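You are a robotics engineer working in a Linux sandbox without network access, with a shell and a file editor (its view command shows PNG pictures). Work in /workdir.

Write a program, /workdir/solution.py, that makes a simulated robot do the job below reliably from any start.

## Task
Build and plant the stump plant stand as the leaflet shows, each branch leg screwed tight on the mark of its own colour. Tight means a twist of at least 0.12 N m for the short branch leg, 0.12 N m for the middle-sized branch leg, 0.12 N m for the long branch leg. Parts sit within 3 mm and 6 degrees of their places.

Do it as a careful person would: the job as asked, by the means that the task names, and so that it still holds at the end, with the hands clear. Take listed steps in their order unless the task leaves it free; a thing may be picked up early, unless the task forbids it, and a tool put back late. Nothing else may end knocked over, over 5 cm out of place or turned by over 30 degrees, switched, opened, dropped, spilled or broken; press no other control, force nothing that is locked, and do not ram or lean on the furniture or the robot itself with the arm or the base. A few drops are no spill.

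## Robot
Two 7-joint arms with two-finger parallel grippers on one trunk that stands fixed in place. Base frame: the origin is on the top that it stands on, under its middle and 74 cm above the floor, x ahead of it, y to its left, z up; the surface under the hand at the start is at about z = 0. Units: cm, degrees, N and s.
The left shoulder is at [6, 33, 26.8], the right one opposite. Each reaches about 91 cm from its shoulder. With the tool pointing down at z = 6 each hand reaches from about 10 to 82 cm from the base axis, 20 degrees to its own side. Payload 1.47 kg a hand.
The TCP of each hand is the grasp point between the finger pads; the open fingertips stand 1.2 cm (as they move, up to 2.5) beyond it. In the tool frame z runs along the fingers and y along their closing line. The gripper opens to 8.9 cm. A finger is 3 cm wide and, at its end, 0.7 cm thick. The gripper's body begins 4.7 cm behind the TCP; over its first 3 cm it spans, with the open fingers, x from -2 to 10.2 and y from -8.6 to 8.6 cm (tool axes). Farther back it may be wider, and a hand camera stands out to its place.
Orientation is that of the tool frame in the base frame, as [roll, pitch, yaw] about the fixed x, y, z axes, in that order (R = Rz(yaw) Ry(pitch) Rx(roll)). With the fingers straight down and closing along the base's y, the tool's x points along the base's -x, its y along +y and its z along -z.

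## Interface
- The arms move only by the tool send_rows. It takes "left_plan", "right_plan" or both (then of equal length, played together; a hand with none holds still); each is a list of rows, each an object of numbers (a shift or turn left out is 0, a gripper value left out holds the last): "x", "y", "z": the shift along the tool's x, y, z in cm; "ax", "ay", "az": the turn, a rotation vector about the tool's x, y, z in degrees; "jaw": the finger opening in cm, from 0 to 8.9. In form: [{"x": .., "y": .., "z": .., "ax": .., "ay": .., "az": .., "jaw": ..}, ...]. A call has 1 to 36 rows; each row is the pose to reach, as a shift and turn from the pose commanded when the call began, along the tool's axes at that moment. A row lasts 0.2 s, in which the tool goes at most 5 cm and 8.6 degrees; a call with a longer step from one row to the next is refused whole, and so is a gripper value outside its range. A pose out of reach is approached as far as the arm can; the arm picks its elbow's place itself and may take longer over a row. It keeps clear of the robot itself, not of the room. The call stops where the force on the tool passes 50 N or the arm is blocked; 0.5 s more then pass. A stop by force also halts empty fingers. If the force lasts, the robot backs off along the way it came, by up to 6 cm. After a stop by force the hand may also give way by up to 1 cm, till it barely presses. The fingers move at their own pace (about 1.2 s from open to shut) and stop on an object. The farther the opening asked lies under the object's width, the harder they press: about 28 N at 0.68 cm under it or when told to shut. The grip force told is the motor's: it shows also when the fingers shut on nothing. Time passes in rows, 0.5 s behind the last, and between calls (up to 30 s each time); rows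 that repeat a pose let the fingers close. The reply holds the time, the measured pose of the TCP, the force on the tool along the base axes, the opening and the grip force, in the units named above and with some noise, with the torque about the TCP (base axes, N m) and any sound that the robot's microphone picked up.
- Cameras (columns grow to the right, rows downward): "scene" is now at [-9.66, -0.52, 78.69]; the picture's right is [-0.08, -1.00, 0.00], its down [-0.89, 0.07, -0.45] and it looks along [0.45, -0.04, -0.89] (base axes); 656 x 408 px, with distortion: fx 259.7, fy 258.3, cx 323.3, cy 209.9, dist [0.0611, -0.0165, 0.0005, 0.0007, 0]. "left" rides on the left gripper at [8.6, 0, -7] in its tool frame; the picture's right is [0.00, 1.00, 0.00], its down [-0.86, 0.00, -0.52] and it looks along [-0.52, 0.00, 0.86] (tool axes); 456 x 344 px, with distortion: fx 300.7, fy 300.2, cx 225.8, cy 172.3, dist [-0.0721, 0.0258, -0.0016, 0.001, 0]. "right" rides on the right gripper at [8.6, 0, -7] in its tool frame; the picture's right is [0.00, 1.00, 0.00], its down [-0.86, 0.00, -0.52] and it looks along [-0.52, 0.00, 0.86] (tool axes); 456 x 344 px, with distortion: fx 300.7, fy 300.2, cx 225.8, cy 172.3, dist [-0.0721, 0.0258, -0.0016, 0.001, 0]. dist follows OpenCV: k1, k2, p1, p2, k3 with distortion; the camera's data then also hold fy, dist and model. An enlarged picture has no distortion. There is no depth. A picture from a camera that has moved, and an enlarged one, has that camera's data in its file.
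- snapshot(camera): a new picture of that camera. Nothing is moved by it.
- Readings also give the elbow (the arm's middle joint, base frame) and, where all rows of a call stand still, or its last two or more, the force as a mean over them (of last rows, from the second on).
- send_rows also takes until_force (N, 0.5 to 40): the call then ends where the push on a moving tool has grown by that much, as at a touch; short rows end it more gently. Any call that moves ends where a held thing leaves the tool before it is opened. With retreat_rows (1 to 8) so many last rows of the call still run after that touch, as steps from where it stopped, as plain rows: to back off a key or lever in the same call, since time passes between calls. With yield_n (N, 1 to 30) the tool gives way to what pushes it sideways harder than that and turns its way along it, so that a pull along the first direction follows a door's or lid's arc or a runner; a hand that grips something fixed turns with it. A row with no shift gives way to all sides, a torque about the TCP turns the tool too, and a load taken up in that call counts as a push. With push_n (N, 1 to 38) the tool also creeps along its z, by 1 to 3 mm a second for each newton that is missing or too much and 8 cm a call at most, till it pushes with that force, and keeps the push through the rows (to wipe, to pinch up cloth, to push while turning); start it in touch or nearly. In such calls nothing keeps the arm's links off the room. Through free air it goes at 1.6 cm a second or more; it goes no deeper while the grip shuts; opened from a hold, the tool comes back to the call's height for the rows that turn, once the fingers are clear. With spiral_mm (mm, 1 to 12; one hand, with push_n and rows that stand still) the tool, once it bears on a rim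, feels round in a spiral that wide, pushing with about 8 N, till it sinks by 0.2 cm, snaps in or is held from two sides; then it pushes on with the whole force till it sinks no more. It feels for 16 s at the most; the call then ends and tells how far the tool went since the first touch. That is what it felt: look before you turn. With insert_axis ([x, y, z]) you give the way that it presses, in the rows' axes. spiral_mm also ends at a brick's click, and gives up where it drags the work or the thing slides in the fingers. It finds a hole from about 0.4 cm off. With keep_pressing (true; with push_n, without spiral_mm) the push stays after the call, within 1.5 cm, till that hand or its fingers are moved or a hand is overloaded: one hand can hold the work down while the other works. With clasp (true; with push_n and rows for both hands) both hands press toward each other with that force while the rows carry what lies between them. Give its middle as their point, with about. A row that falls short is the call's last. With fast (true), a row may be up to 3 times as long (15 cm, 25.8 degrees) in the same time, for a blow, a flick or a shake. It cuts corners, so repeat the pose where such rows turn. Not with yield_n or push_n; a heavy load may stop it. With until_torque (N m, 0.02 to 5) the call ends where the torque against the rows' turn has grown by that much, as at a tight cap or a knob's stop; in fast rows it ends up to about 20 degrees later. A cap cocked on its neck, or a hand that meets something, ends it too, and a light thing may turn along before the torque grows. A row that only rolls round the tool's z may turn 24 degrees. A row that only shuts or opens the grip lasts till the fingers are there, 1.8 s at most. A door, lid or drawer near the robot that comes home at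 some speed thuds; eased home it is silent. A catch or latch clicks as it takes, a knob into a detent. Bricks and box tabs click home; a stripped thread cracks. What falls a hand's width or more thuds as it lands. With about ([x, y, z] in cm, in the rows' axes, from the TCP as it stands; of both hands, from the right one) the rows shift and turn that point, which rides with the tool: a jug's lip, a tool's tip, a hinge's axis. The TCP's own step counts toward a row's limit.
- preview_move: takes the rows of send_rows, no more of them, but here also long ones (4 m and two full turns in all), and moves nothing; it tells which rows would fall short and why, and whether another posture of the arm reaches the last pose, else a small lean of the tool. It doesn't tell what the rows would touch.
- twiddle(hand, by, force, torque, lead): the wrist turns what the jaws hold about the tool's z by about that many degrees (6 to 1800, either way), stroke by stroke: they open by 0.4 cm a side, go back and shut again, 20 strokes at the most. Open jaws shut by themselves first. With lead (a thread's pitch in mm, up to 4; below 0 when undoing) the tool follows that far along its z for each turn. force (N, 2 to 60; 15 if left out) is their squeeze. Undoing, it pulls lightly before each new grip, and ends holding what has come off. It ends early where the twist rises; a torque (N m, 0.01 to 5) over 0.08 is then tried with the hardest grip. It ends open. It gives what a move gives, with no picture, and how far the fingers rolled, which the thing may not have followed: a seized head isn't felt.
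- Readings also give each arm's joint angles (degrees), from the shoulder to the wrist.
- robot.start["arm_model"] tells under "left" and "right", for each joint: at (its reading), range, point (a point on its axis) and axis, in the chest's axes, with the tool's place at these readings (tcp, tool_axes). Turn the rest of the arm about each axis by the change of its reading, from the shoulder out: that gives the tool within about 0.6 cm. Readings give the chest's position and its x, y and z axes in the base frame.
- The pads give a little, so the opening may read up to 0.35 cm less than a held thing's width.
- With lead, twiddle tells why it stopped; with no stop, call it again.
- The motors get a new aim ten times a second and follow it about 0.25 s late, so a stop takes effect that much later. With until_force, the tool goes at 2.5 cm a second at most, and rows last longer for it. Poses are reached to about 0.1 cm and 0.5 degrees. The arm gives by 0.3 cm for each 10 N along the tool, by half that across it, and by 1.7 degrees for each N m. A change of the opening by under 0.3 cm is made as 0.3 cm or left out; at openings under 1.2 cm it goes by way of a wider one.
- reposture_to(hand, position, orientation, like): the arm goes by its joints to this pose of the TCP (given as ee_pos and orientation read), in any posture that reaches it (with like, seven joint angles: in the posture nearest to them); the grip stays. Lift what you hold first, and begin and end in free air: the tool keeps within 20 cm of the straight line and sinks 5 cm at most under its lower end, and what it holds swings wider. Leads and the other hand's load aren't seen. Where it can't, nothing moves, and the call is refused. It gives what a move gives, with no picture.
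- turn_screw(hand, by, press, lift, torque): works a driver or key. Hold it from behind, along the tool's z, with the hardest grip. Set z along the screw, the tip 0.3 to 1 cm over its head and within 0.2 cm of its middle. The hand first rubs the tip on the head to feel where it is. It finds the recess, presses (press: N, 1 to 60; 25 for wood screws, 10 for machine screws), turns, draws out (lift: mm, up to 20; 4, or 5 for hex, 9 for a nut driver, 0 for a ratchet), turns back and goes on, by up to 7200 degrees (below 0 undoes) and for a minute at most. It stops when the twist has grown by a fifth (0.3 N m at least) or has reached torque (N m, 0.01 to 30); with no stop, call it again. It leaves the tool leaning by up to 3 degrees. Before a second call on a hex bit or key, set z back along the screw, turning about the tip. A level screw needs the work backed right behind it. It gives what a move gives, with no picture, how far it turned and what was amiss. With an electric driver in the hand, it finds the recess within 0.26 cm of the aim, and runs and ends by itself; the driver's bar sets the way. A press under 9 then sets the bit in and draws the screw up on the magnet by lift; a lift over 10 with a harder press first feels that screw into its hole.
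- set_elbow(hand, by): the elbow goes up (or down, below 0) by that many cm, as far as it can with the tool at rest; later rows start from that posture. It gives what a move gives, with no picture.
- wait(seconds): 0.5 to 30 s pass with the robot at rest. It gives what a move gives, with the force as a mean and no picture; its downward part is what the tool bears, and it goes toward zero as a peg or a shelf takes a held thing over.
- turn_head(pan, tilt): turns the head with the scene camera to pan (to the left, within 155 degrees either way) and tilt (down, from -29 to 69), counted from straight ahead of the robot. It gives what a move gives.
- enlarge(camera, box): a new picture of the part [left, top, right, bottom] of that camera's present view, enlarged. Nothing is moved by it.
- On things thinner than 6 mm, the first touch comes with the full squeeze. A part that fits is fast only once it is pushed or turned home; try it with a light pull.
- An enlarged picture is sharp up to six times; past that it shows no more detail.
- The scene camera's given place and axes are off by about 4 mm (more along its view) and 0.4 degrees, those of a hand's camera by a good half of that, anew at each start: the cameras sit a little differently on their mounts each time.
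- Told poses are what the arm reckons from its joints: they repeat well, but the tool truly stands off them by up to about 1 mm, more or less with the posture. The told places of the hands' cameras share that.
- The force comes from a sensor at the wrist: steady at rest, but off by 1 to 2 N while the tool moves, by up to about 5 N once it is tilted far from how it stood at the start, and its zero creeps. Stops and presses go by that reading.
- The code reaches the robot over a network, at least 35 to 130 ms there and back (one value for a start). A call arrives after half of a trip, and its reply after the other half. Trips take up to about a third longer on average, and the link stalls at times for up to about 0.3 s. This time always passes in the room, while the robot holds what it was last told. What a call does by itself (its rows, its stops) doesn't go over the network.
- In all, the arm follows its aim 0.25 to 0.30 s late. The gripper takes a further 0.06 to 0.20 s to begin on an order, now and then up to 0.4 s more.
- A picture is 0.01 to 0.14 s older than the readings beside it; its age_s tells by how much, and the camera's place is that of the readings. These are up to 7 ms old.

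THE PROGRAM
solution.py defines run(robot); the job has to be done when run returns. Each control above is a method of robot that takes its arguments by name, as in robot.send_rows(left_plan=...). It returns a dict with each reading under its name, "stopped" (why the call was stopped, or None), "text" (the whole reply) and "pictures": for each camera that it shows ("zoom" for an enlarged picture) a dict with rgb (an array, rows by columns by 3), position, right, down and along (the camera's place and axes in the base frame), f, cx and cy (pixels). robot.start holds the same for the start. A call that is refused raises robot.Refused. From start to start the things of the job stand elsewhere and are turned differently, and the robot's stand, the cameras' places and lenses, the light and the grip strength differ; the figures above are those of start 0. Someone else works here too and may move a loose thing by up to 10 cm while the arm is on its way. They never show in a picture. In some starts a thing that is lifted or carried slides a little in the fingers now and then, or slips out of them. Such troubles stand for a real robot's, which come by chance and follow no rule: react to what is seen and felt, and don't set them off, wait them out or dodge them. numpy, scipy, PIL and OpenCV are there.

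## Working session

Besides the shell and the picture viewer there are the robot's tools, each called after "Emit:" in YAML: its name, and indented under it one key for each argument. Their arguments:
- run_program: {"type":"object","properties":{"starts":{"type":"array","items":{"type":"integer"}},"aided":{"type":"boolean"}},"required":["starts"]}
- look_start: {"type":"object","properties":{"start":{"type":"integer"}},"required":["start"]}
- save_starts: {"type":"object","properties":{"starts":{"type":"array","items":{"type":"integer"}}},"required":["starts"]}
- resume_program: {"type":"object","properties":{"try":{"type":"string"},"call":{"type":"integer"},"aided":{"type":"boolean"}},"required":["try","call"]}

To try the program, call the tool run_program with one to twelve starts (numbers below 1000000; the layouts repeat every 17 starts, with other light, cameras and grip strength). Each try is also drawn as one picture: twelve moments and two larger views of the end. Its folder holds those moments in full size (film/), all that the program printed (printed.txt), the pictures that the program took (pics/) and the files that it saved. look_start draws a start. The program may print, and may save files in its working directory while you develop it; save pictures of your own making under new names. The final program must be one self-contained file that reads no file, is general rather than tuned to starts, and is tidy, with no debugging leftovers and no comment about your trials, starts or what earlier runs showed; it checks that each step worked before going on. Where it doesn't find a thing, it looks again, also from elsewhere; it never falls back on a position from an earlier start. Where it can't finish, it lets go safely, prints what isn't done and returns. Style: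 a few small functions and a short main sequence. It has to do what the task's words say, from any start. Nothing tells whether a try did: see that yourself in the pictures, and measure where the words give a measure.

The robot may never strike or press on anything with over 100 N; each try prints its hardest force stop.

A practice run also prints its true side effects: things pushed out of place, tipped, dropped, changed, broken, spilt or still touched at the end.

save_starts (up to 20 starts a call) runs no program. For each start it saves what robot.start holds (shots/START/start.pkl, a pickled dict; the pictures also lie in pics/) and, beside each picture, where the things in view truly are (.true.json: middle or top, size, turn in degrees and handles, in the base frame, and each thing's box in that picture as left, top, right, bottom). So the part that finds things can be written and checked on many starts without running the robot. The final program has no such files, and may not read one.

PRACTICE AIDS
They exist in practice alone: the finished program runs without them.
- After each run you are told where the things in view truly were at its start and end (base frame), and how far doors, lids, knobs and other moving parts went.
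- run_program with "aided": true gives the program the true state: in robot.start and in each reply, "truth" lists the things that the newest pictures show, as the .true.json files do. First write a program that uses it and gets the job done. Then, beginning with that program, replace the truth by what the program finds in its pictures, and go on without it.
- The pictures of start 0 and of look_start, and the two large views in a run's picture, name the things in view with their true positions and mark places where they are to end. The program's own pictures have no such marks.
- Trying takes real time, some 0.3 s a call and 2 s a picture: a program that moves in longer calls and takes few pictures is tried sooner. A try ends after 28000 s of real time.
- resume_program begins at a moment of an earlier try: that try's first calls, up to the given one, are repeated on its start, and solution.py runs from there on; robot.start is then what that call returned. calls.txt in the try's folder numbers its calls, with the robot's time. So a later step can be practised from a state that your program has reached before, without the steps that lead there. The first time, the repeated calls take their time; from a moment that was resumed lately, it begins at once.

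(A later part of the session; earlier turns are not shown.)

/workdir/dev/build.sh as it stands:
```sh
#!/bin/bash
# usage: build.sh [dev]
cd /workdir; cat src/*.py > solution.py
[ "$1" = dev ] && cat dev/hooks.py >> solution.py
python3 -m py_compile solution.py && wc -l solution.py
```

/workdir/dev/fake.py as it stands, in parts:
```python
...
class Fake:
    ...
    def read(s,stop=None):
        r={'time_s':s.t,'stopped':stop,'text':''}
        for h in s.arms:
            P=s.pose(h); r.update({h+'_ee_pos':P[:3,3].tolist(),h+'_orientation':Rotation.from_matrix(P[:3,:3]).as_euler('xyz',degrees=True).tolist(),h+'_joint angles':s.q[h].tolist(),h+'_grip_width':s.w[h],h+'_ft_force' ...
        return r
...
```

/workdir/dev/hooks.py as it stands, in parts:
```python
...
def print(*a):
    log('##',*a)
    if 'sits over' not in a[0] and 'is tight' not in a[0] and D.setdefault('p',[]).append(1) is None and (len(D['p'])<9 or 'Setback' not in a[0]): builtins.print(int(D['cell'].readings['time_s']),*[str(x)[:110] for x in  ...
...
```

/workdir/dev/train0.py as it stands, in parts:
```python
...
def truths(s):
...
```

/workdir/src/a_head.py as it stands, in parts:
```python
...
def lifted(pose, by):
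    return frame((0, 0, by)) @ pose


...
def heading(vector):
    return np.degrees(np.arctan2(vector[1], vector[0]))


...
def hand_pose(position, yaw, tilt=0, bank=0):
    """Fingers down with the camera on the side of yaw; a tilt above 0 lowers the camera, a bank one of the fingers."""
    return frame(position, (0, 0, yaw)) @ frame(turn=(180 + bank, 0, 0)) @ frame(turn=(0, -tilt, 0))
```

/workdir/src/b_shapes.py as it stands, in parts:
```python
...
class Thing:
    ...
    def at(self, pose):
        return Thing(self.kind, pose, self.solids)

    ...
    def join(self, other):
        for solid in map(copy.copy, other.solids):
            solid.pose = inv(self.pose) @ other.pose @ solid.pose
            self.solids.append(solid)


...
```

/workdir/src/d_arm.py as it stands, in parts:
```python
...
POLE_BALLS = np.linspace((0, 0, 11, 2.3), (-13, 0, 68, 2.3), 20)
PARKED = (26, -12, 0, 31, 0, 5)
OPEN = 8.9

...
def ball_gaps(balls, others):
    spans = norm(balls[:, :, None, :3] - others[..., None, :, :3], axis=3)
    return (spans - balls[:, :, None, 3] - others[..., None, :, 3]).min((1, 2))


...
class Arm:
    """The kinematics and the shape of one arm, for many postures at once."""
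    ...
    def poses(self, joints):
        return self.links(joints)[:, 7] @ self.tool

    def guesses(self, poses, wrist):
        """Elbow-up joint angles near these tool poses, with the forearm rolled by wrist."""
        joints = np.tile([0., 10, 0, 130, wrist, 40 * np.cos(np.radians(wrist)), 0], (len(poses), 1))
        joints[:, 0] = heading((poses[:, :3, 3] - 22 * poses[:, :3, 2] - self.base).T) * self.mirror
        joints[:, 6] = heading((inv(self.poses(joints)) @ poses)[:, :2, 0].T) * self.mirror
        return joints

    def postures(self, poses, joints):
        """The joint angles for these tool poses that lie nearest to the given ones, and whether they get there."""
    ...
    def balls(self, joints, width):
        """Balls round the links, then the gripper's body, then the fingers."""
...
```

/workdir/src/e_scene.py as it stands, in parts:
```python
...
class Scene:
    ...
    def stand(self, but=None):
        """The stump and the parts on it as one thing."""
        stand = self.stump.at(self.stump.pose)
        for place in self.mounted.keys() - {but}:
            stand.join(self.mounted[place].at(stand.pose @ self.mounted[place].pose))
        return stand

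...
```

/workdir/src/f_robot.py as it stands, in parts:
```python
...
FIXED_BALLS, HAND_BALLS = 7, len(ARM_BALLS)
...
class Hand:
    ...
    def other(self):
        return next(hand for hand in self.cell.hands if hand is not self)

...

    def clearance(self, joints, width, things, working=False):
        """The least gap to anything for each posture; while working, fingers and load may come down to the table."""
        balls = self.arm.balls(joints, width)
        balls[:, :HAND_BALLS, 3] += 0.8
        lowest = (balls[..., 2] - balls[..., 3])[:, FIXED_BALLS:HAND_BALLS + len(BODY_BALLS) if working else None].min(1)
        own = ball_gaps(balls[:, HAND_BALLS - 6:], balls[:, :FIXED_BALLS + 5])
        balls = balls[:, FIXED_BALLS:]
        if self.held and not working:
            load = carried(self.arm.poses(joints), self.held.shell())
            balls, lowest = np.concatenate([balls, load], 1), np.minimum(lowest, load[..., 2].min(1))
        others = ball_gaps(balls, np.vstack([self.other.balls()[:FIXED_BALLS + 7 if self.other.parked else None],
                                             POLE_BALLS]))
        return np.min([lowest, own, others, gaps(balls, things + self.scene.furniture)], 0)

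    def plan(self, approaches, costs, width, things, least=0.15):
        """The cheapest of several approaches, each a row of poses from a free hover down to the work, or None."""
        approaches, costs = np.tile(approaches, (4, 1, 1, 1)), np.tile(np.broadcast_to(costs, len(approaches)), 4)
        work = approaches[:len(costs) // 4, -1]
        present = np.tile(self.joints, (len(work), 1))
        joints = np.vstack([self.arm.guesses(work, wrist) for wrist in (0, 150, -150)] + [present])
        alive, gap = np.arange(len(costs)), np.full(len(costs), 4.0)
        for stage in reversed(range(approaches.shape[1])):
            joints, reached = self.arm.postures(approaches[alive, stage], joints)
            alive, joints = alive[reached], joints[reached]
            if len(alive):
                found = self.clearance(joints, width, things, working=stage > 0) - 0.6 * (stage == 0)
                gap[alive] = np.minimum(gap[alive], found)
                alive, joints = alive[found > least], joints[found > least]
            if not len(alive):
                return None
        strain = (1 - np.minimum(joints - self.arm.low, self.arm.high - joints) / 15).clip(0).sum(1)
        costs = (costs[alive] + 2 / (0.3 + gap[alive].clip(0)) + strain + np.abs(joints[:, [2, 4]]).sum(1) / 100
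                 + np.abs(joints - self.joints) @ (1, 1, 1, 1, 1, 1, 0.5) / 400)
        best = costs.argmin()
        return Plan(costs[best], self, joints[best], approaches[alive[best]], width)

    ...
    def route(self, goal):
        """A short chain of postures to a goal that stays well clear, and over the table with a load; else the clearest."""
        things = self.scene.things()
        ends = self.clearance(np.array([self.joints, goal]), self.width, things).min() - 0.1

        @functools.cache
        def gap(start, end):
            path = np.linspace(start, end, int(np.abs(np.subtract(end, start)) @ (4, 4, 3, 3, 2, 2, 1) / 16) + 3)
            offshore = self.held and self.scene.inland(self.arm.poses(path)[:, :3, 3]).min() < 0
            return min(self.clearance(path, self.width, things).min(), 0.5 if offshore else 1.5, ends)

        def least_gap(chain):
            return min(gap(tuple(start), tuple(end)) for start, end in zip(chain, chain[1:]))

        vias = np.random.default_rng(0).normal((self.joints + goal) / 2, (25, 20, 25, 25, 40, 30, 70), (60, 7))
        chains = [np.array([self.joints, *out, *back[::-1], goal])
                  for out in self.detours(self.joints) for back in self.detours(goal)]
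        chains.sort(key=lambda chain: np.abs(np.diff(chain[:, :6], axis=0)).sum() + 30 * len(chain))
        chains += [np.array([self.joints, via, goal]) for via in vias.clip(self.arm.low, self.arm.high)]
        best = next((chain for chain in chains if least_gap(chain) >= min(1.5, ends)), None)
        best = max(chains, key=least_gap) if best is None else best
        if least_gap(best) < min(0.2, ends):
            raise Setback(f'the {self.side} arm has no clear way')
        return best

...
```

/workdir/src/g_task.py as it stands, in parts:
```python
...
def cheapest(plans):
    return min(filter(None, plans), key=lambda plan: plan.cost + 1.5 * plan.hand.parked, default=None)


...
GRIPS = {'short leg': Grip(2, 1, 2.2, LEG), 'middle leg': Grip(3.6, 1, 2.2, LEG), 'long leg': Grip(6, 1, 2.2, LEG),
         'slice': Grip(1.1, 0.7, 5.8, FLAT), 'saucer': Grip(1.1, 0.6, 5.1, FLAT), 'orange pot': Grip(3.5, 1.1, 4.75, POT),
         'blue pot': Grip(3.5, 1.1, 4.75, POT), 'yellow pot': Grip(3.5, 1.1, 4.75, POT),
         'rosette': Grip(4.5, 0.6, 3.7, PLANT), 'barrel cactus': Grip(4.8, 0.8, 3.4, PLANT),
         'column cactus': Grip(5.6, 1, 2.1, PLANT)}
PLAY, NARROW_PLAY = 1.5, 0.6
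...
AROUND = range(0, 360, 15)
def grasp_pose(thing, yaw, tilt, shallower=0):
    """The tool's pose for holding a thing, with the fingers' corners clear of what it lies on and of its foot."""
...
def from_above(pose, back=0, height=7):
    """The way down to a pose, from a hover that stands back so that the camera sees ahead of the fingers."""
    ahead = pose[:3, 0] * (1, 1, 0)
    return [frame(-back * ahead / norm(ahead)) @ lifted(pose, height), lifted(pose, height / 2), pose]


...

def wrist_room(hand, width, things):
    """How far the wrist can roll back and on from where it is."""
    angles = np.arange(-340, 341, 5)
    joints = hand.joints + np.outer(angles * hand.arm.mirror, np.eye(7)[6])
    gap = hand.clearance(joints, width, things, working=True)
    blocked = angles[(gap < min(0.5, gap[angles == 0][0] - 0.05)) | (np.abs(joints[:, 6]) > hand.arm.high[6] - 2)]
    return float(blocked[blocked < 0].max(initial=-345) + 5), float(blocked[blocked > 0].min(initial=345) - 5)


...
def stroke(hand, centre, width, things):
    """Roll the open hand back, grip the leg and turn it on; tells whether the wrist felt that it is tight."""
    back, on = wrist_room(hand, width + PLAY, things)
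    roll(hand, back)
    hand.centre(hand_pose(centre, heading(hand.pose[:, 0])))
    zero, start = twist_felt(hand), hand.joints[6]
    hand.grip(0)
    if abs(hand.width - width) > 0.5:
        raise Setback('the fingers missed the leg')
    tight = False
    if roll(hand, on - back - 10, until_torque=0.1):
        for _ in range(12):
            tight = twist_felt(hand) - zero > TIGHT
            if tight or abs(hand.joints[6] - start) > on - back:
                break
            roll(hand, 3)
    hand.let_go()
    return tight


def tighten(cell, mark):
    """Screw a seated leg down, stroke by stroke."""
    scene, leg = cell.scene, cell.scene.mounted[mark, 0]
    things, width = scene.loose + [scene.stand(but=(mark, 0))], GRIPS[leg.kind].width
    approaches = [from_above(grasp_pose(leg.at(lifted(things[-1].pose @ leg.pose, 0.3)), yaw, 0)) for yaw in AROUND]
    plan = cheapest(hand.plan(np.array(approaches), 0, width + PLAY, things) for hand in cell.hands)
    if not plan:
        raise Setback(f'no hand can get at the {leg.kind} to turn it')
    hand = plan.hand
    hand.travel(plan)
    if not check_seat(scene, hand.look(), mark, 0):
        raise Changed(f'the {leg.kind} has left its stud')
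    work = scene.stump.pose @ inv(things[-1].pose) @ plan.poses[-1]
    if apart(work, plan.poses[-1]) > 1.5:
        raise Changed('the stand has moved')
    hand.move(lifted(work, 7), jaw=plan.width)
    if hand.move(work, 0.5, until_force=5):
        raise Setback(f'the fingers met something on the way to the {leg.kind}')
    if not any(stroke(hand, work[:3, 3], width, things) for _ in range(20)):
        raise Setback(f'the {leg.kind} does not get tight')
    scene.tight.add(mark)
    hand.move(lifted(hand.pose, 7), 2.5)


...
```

```bash
cd /workdir; cat > /tmp/t1.py <<'E'
exec(open('/workdir/dev/lib.py').read())
st,o,things=truths(15)
a=Arm(st,'right')
rng=np.random.default_rng(0)
for z,r in ((3,18),(7,15),(7,21),(14,15),(3,14)):
    P=np.array([hand_pose(a.base+(r,0,z),90)]*400)
    q,ok=a.postures(P,rng.uniform(a.low,a.high,(400,7))); q,ok=a.postures(P,q); q=q[ok&(np.abs(q[:,1])<60)&(q[:,4]>0)&(np.abs(q[:,2])<=90)]; q=q[np.argsort(q[:,4])]
    B=a.balls(q,4); B[:,:HAND_BALLS,3]+=.8
    own=ball_gaps(B[:, HAND_BALLS - 6:], B[:, :FIXED_BALLS + 5])
    print(z,r); print(np.c_[q,own*10][::max(1,len(q)//7)].round())
E
python3 /tmp/t1.py
```

```text
3 18
[[ 98. -39. -79. 167. 116. -43. 169.  53.]
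 [ 95. -25. -77. 164. 130. -33. 154.  53.]
 [ 93. -20. -78. 162. 138. -29. 145.  53.]
 [ 86.  -4. -82. 158. 170. -23. 103.  53.]]
7 15
[[ 89. -53. -62. 171. 123. -58. 169.  24.]
 [ 79. -39. -56. 168. 134. -46. 155.  24.]
 [ 58. -24. -43. 164. 152. -36. 130.  24.]
 [ 34. -17. -26. 163. 166. -33. 110.  24.]
 [ 23. -16. -18. 162. 171. -33. 103.  24.]
 [ 23. -16. -18. 162. 171. -33. 103.  24.]
 [ 23. -16. -18. 162. 171. -33. 103.  24.]
 [ 23. -16. -18. 162. 171. -33. 103.  24.]
 [ 23. -16. -18. 162. 171. -33. 103.  24.]]
7 21
[[ -29.  -47.   42.  177.   40.   49. -117.   -9.]
 [ -30.  -47.   43.  177.   41.   50. -117.  -11.]
 [ -40.  -56.   56.  175.   54.   58. -126.  -28.]
 [  82.  -16.  -71.  152.  154.  -36.  123.   83.]
 [  58.   -6.  -55.  151.  171.  -33.  101.   83.]
 [  57.   -6.  -54.  151.  171.  -33.  101.   83.]
 [  59.   -6.  -55.  151.  171.  -33.  101.   83.]
 [  57.   -6.  -54.  151.  171.  -33.  101.   83.]]
14 15
[[ 82. -57. -48. 163. 138. -68. 159.  21.]
 [ 80. -54. -47. 163. 140. -66. 156.  21.]
 [ 48. -34. -32. 159. 158. -53. 124.  21.]
 [ 35. -30. -23. 158. 165. -51. 114.  21.]
 [ 22. -28. -15. 158. 171. -50. 105.  21.]
 [ 22. -28. -15. 158. 171. -50. 104.  21.]
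 [ 22. -28. -15. 158. 171. -50. 104.  21.]
 [ 22. -28. -15. 158. 171. -50. 104.  21.]]
3 14
[[ 86. -32. -64. 173. 126. -36. 165.  13.]
 [ 77. -22. -58. 170. 138. -29. 150.  13.]
 [ 68. -16. -53. 168. 148. -25. 135.  13.]
 [ 44. -10. -37. 166. 165. -23. 112.  13.]
 [ 29.  -8. -25. 165. 171. -22. 103.  13.]
 [ 29.  -8. -25. 165. 171. -22. 103.  13.]
 [ 29.  -8. -25. 165. 171. -22. 103.  13.]]
```

```bash
cd /workdir; python3 - <<'E'
p='src/d_arm.py'; s=open(p).read()
s=s.replace('''    def guesses(self, poses, wrist):
        """Elbow-up joint angles near these tool poses, with the forearm rolled by wrist."""
        joints = np.tile([0., 10, 0, 130, wrist, 40 * np.cos(np.radians(wrist)), 0], (len(poses), 1))
        joints[:, 0] = heading(''','''    def guesses(self, poses, posture):
        """Joint angles like a posture's, but turned towards each of these tool poses."""
        joints = np.tile(np.r_[posture, 0.0], (len(poses), 1))
        joints[:, 0] += heading(''')
s=s.replace("PARKED = (26, -12, 0, 31, 0, 5)\n","""# Joint angles: out of the way; elbow up; and with the forearm rolled over, which reaches nearer to the shoulder.
PARKED = (26, -12, 0, 31, 0, 5)
POSTURES = [(0, 10, 0, 130, 0, 40), (70, -28, -55, 160, 140, -37), (-70, -28, 55, 160, -140, -37)]
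""")
open(p,'w').write(s)
p='src/f_robot.py'; s=open(p).read()
s=s.replace("[self.arm.guesses(work, wrist) for wrist in (0, 150, -150)]","[self.arm.guesses(work, posture) for posture in POSTURES]")
open(p,'w').write(s)
E
cat > /tmp/t1.py <<'E'
exec(open('/workdir/dev/lib.py').read())
st,o,things=truths(15)
a=Arm(st,'right')
for tilt in (0,33,55):
  print(tilt)
  for z in (3,7,12,22,32):
    row=[]
    for r in list(range(12,27,2))+[35,50,65]:
        P=np.array([hand_pose(a.base+(r,0,z),y,tilt) for y in range(0,360,24)])
        s=''; u=0
        for w in POSTURES+[(0,10,0,130,150,-35),(0,10,0,130,-150,-35)]:
            q,ok=a.postures(P,a.guesses(P,w))
            B=a.balls(q,4); B[:,:HAND_BALLS,3]+=.8
            own=ball_gaps(B[:, HAND_BALLS - 6:], B[:, :FIXED_BALLS + 5])
            u=u|(ok&(own>.75)); s+='%x'%u.sum()
        row.append(s)
    print('%2d'%z,' '.join(row))
E
python3 /tmp/t1.py
```

```text
0
 3 02222 0aabb 0aaaa 00000 0ffff 0efff fffff fffff fffff fffff fffff
 7 02222 0bbbb 0aabb 0ccdd 0efff 0ffff fffff fffff fffff fffff fffff
12 02222 0aabb 0bbbb 0ccdd fffff fffff fffff fffff fffff fffff fffff
22 46666 abbbb cdddd dffff fffff fffff fffff fffff fffff fffff fffff
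32 fffff fffff fffff fffff fffff fffff fffff fffff fffff fffff fffff
33
 3 57777 79999 7bbbb 9bbbb acccc acccc bcccc eeeee dffff fffff aaaaa
 7 57777 79999 7bbbb 9bbbb 9cccc 9cccc 9dddd ceeee dffff fffff aaaaa
12 77777 79999 9bbbb abbbb 9dddd 9dddd bddee bddff fffff fffff aaaaa
22 77777 9aaaa abbbb bdddd ddddd dffff effff effff fffff fffff 88888
32 9dddd bdddd ddddd dffff fffff fffff fffff fffff fffff fffff 88888
55
 3 77777 99999 bbbbb bbbbb bbbbb bdddd bcccc cdddd fffff eeeee 88888
 7 77777 99999 9bbbb 9bbbb bbbbb bdddd bcccc bcccc fffff ceeee 88888
12 77777 99999 9bbbb 9bbbb bbbbb bcccc bcccc bcccc fffff eeeee 88888
22 67777 89999 abbbb abbbb bdddd cdddd cdddd bddee dffff ccccc 88888
32 8bbbb 9bbbb acccc cdddd cdddd effff fffff fffff fffff ccccc 88888
```

```bash
cd /workdir; sed -i 's/(70, -28, -55, 160, 140, -37), (-70, -28, 55, 160, -140, -37)/(90, -32, -75, 163, 127, -38), (-90, -32, 75, 163, -127, -38)/' src/d_arm.py; sed -i 's/for tilt in (0,33,55)/for tilt in (0,)/; s/(3,7,12,22,32)/(1,3,5,7,9,12,15,22)/; s/range(12,27,2))+\[35,50,65\]/range(13,25,1))/' /tmp/t1.py; python3 /tmp/t1.py; dev/build.sh dev; (OMP_NUM_THREADS=1 timeout 500 python3 dev/fake.py 6 2>&1 | tail -5) & (OMP_NUM_THREADS=1 timeout 500 python3 dev/fake.py 15 2>&1 | tail -5); wait
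```

```text
0
 1 06666 0aaaa 0aaaa 0aaaa 0cccc 0cccc 0eeff 0eeff 0efff 0efff fffff fffff
 3 09999 0aabb 0aabb 0aaaa 0cccc 0cccc 0eeee 0eeee 0efff 0efff fffff fffff
 5 06666 0aabb 0aabb 0ccdd 0ccdd 0cccc 0eeee 0ffff 0ffff 0ffff fffff fffff
 7 08899 0aabb 0aabb 0aabb 0ccdd 0ccdd 0eeff 0eeff 0ffff 0ffff fffff fffff
 9 06666 0aabb 0aabb 0ccdd 0ccdd 0ccdd 0eeff 0eeff 0efff fffff fffff fffff
12 09999 0bbbb 0aabb 0aabb 0ccdd 0ccdd 0eeff fffff fffff fffff fffff fffff
15 07777 0aabb 0bbbb 8dddd ddddd dffff fffff fffff fffff fffff fffff fffff
22 5aabb abbbb bdddd cdddd ddddd dffff fffff fffff fffff fffff fffff fffff
1804 solution.py
157 Setback: neither hand can bring the middle leg to its place.
442 Setback: the middle leg keeps getting away.
1023 The stand is built and planted.
real 119 cpu 117
hits [(159, 'reach')]
== 15
556 Setback: the middle leg keeps getting away.
1138 The stand is built and planted.
real 134 cpu 132
hits []
```

```bash
cd /workdir; for n in 6 15; do grep -v "route\|look \|twist_felt\|wrist_room\|locate_st\|scrutin\|load moved\|touch_d" /tmp/fake/$n/log.txt | grep -m1 -B22 -A12 "keeps getting" | cut -c1-150; echo; done
```

```text
 282.8 release -> middle leg 0.60 [36,9] tilt -0
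 282.8 pick_up middle leg 0.60 [36,9] left cost 1.6 tilt -0 w 3.7
 294.6 pick_up -> w 2.2
 305.6 release -> middle leg 0.60 [36,9] tilt 0
 305.6 pick_up middle leg 0.60 [36,9] left cost 1.6 tilt -0 w 3.7
 317.4 pick_up -> w 2.2
 328.4 release -> middle leg 0.60 [36,9] tilt -0
 328.4 pick_up middle leg 0.60 [36,9] left cost 1.6 tilt -0 w 3.7
 340.4 pick_up -> w 2.2
 351.4 release -> middle leg 0.60 [36,9] tilt -0
 351.4 pick_up middle leg 0.60 [36,9] left cost 1.6 tilt -0 w 3.7
 363.4 pick_up -> w 2.2
 374.4 release -> middle leg 0.60 [36,9] tilt -0
 374.4 pick_up middle leg 0.60 [36,9] left cost 1.6 tilt -0 w 3.7
 386.2 pick_up -> w 2.2
 397.2 release -> middle leg 0.60 [36,9] tilt -0
 397.2 pick_up middle leg 0.60 [36,9] left cost 1.6 tilt -0 w 3.7
 409.0 pick_up -> w 2.2
 420.0 release -> middle leg 0.60 [36,9] tilt -0
 420.0 pick_up middle leg 0.60 [36,9] left cost 1.6 tilt -0 w 3.7
 432.0 pick_up -> w 2.2
 443.0 release -> middle leg 0.60 [36,9] tilt 0
 443.0 ## Setback: the middle leg keeps getting away.
 450.4 survey -> slice 0.87 [21,1] | slice 0.89 [17,-18] | strip 0.55 [47,-13] | slice 0.85 [36,-13] | orange pot 0.71 [37,-60] | rosette 0.75 [45,-49
 450.4 inspect
 450.4 pick_up middle leg 0.60 [36,9] right cost 1.0 tilt -0 w 3.7
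 464.6 pick_up -> w 2.2
 464.6 mount right yellow 0
 478.8  release -> middle leg 0.60 [29,-40] z5.4 tilt -1
 478.8  seat yellow 0 True trust 0.74 [0.07, 0.0, 0.0] err [-10.61, -35.56, 7.65] lean 0/90
 478.8 ## The middle leg sits over the yellow mark.
 478.8 tighten yellow
 481.0  seat yellow 0 True trust 0.81 [0.08, 0.0, 0.0] err [-10.6, -35.56, 7.65] lean 0/90
 550.2 ## The middle leg is tight.
 550.2 pick_up long leg 0.65 [48,-7] right cost 1.0 tilt -0 w 3.7

 396.8 release -> middle leg 0.60 [44,9] tilt -0
 396.8 pick_up middle leg 0.60 [44,9] left cost 1.6 tilt -0 w 3.7
 408.6 pick_up -> w 2.2
 419.6 release -> middle leg 0.60 [44,9] tilt -0
 419.6 pick_up middle leg 0.60 [44,9] left cost 1.6 tilt -0 w 3.7
 431.4 pick_up -> w 2.2
 442.4 release -> middle leg 0.60 [44,9] tilt 0
 442.4 pick_up middle leg 0.60 [44,9] left cost 1.6 tilt -0 w 3.7
 454.2 pick_up -> w 2.2
 465.2 release -> middle leg 0.60 [44,9] tilt -0
 465.2 pick_up middle leg 0.60 [44,9] left cost 1.6 tilt -0 w 3.7
 477.0 pick_up -> w 2.2
 488.0 release -> middle leg 0.60 [44,9] tilt 0
 488.0 pick_up middle leg 0.60 [44,9] left cost 1.6 tilt -0 w 3.7
 499.8 pick_up -> w 2.2
 510.8 release -> middle leg 0.60 [44,9] tilt -0
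 510.8 pick_up middle leg 0.60 [44,9] left cost 1.6 tilt -0 w 3.7
 522.6 pick_up -> w 2.2
 533.6 release -> middle leg 0.60 [44,9] tilt -0
 533.6 pick_up middle leg 0.60 [44,9] left cost 1.6 tilt -0 w 3.7
 545.4 pick_up -> w 2.2
 556.4 release -> middle leg 0.60 [44,9] tilt 0
 556.4 ## Setback: the middle leg keeps getting away.
 563.8 survey -> slice 0.87 [6,-20] | slice 0.90 [36,-9] | strip 0.65 [47,-13] | slice 0.85 [47,-29] | orange pot 0.98 [27,-58] | blue pot 0.95 [51,-6
 563.8 inspect
 563.8 pick_up middle leg 0.60 [44,9] right cost 1.0 tilt -0 w 3.7
 577.8 pick_up -> w 2.2
 577.8 mount right yellow 0
 592.0  release -> middle leg 0.60 [26,-38] z5.4 tilt -1
 592.0  seat yellow 0 True trust 0.84 [0.07, 0.04, 0.0] err [-18.43, -39.02, 7.65] lean 0/90
 592.0 ## The middle leg sits over the yellow mark.
 592.0 tighten yellow
 594.2  seat yellow 0 True trust 0.87 [0.07, 0.04, -0.0] err [-18.43, -39.02, 7.65] lean 0/90
 662.2 ## The middle leg is tight.
 662.2 pick_up long leg 0.66 [47,-7] z1.2 right cost 2.5 tilt -0 w 3.7
```

```bash
cd /workdir; python3 - <<'E'
p='src/f_robot.py'; s=open(p).read()
s=s.replace('''    def clearance(self, joints, width, things, working=False):
        """The least gap to anything for each posture; while working, fingers and load may come down to the table."""
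''','''    def clearance(self, joints, width, things, working=False, alone=True):
        """The least gap to anything for each posture.

        While working, fingers and load may come down to the table; if alone, the other arm counts as parked.
        """
''')
s=s.replace('''        others = ball_gaps(balls, np.vstack([self.other.balls()[:FIXED_BALLS + 7 if self.other.parked else None],
                                             POLE_BALLS]))
''','''        beside = self.other.arm.balls(np.array([[*PARKED, 0]]), OPEN)[0, :2 * FIXED_BALLS] if alone else self.other.balls()
        others = ball_gaps(balls, np.vstack([beside, POLE_BALLS]))
''')
s=s.replace('''        things = self.scene.things()
        ends = self.clearance(np.array([self.joints, goal]), self.width, things).min() - 0.1
''','''        clearance = functools.partial(self.clearance, width=self.width, things=self.scene.things(), alone=self.other.parked)
        ends = clearance(np.array([self.joints, goal])).min() - 0.1
''')
s=s.replace("return min(self.clearance(path, self.width, things).min(), 0.5","return min(clearance(path).min(), 0.5")
open(p,'w').write(s)
E
dev/build.sh dev; (OMP_NUM_THREADS=1 timeout 500 python3 dev/fake.py 6 2>&1 | tail -5) & (OMP_NUM_THREADS=1 timeout 500 python3 dev/fake.py 15 2>&1 | tail -5); wait
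```

```text
1807 solution.py
== 6
250 Setback: the short leg does not get tight.
896 The stand is built and planted.
real 77 cpu 77
hits []
== 15
804 The stand is built and planted.
real 79 cpu 79
hits []
```

```bash
cd /workdir; grep -v "route\|look \|twist_felt\|locate_st\|scrutin\|load moved\|touch_d" /tmp/fake/6/log.txt | grep -m1 -B24 -A18 "does not get" | cut -c1-150; grep route /tmp/fake/6/log.txt | awk '$1>60 && $1<270' | head -20
```

```text
  95.6  seat red 0 True trust 0.69 [-0.04, 0.06, -0.0] err [-6.35, -19.75, 6.35] lean 0/90
  95.6 ## The short leg sits over the red mark.
  95.6 tighten red
 102.2  seat red 0 True trust 0.74 [-0.03, 0.08, -0.0] err [-6.35, -19.75, 6.35] lean 0/90
 107.2  wrist_room -> (-10.0, 55.0)
 114.0  wrist_room -> (-55.0, 10.0)
 121.2  wrist_room -> (-55.0, 10.0)
 128.4  wrist_room -> (-55.0, 10.0)
 135.6  wrist_room -> (-55.0, 10.0)
 142.8  wrist_room -> (-55.0, 10.0)
 150.0  wrist_room -> (-55.0, 10.0)
 157.2  wrist_room -> (-55.0, 10.0)
 164.4  wrist_room -> (-55.0, 10.0)
 171.6  wrist_room -> (-55.0, 10.0)
 178.8  wrist_room -> (-55.0, 10.0)
 186.0  wrist_room -> (-55.0, 10.0)
 193.2  wrist_room -> (-55.0, 10.0)
 200.4  wrist_room -> (-55.0, 10.0)
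 207.6  wrist_room -> (-55.0, 10.0)
 214.8  wrist_room -> (-55.0, 10.0)
 222.0  wrist_room -> (-55.0, 10.0)
 229.2  wrist_room -> (-55.0, 10.0)
 236.4  wrist_room -> (-55.0, 10.0)
 243.6  wrist_room -> (-55.0, 10.0)
 250.8 ## Setback: the short leg does not get tight.
 260.4 survey -> slice 0.84 [21,1] | slice 0.93 [17,-18] | strip 0.53 [47,-13] | slice 0.85 [36,-13] | orange pot 0.70 [37,-61] | rosette 0.75 [45,-49
 260.4 inspect
 262.6  seat red 0 True trust 0.59 [-0.0, 0.02, -0.0] err [-6.4, -19.79, 6.35] lean 0/90
 262.6 tighten red
 264.8  seat red 0 True trust 0.67 [-0.0, 0.01, 0.0] err [-6.42, -19.78, 6.35] lean 0/90
 269.6  wrist_room -> (-150.0, 100.0)
 279.2  wrist_room -> (-240.0, 10.0)
 294.8 ## The short leg is tight.
 294.8 pick_up middle leg 0.82 [39,-5] L90 left cost 7.4 tilt 33 w 3.7
 308.8 pick_up -> w 2.2
 319.8 release -> middle leg 0.60 [36,5] tilt -57
 319.8 pick_up middle leg 0.60 [36,5] right cost 1.0 tilt -0 w 3.7
 338.2 pick_up -> w 2.2
 338.2 mount right yellow 0
 352.4  release -> middle leg 0.60 [29,-40] z5.4 tilt -0
 352.4  seat yellow 0 True trust 0.79 [0.06, -0.0, -0.0] err [-10.56, -35.58, 7.65] lean 0/90
 352.4 ## The middle leg sits over the yellow mark.
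 352.4 tighten yellow
  63.0  route right 1 vias [48.0, 26.0, -0.0, 103.0, -0.0, 51.0, 3.0]
  79.2  route right 0 vias [87.0, -64.0, -53.0, 159.0, 132.0, -77.0, 39.0]
  95.6  route right 2 vias [77.0, -64.0, -48.0, 162.0, 137.0, -77.0, 123.0]
 253.8 route right 0 vias [26.0, -12.0, 0.0, 31.0, 0.0, 5.0, 169.0]
 260.4  route left 0 vias [79.0, 39.0, -0.0, 70.0, -6.0, 57.0, 22.0]
 262.6  route left 0 vias [78.0, 63.0, 0.0, 31.0, -0.0, 86.0, 18.0]
```

```bash
cd /workdir; python3 - <<'E'
p='src/g_task.py'; s=open(p).read()
s=s.replace('''def wrist_room(hand, width, things):
    """How far the wrist can roll back and on from where it is."""
    angles = np.arange(-340, 341, 5)
    joints = hand.joints + np.outer(angles * hand.arm.mirror, np.eye(7)[6])
''','''def wrist_room(hand, joints, width, things):
    """How far the wrist can roll back and on from a posture."""
    angles = np.arange(-340, 341, 5)
    joints = joints + np.outer(angles * hand.arm.mirror, np.eye(7)[6])
''')
s=s.replace("back, on = wrist_room(hand, width + PLAY, things)","back, on = wrist_room(hand, hand.joints, width + PLAY, things)")
s=s.replace('''def tighten(cell, mark):
    """Screw a seated leg down, stroke by stroke."""
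    scene, leg = cell.scene, cell.scene.mounted[mark, 0]
    things, width = scene.loose + [scene.stand(but=(mark, 0))], GRIPS[leg.kind].width
    approaches = [from_above(grasp_pose(leg.at(lifted(things[-1].pose @ leg.pose, 0.3)), yaw, 0)) for yaw in AROUND]
    plan = cheapest(hand.plan(np.array(approaches), 0, width + PLAY, things) for hand in cell.hands)
''','''def plan_turning(hand, leg, yaws, things):
    """A grasp of a leg that costs the less, the longer the strokes are that it leaves room for."""
    approaches = [from_above(grasp_pose(leg, yaw, 0)) for yaw in yaws]
    plan = hand.plan(np.array(approaches), 0, GRIPS[leg.kind].width + PLAY, things)
    if not plan:
        return None
    back, on = wrist_room(hand, hand.arm.postures(plan.poses[-1:], [plan.joints])[0][0], plan.width, things)
    return plan._replace(cost=plan.cost + 1500 / (on - back + 1))


def tighten(cell, mark):
    """Screw a seated leg down, stroke by stroke."""
    scene, seat = cell.scene, cell.scene.mounted[mark, 0]
    leg, things = seat.at(lifted(scene.stump.pose @ seat.pose, 0.3)), scene.loose + [scene.stand(but=(mark, 0))]
    plan = cheapest(plan_turning(hand, leg, yaws, things) for hand in cell.hands for yaws in np.reshape(AROUND, (4, -1)))
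''')
s=s.replace("if not any(stroke(hand, work[:3, 3], width, things) for _ in range(20)):","if not any(stroke(hand, work[:3, 3], GRIPS[leg.kind].width, things) for _ in range(30)):")
open(p,'w').write(s)
E
dev/build.sh dev; (OMP_NUM_THREADS=1 timeout 500 python3 dev/fake.py 6 2>&1 | tail -5) & (OMP_NUM_THREADS=1 timeout 500 python3 dev/fake.py 4 2>&1 | tail -5); wait
```

```text
1816 solution.py
== 6
781 The stand is built and planted.
real 74 cpu 74
hits []
== 4
830 The stand is built and planted.
real 82 cpu 82
hits [(74, np.float64(-0.11)), (74, np.float64(-0.21)), (74, np.float64(-0.28)), (74, np.float64(-0.3)), (75, np.float64(-0.3)), (75, np.float64(-0.3)), (75, np.float64(-0.3)), (75, np.float64(-0.3))]
```

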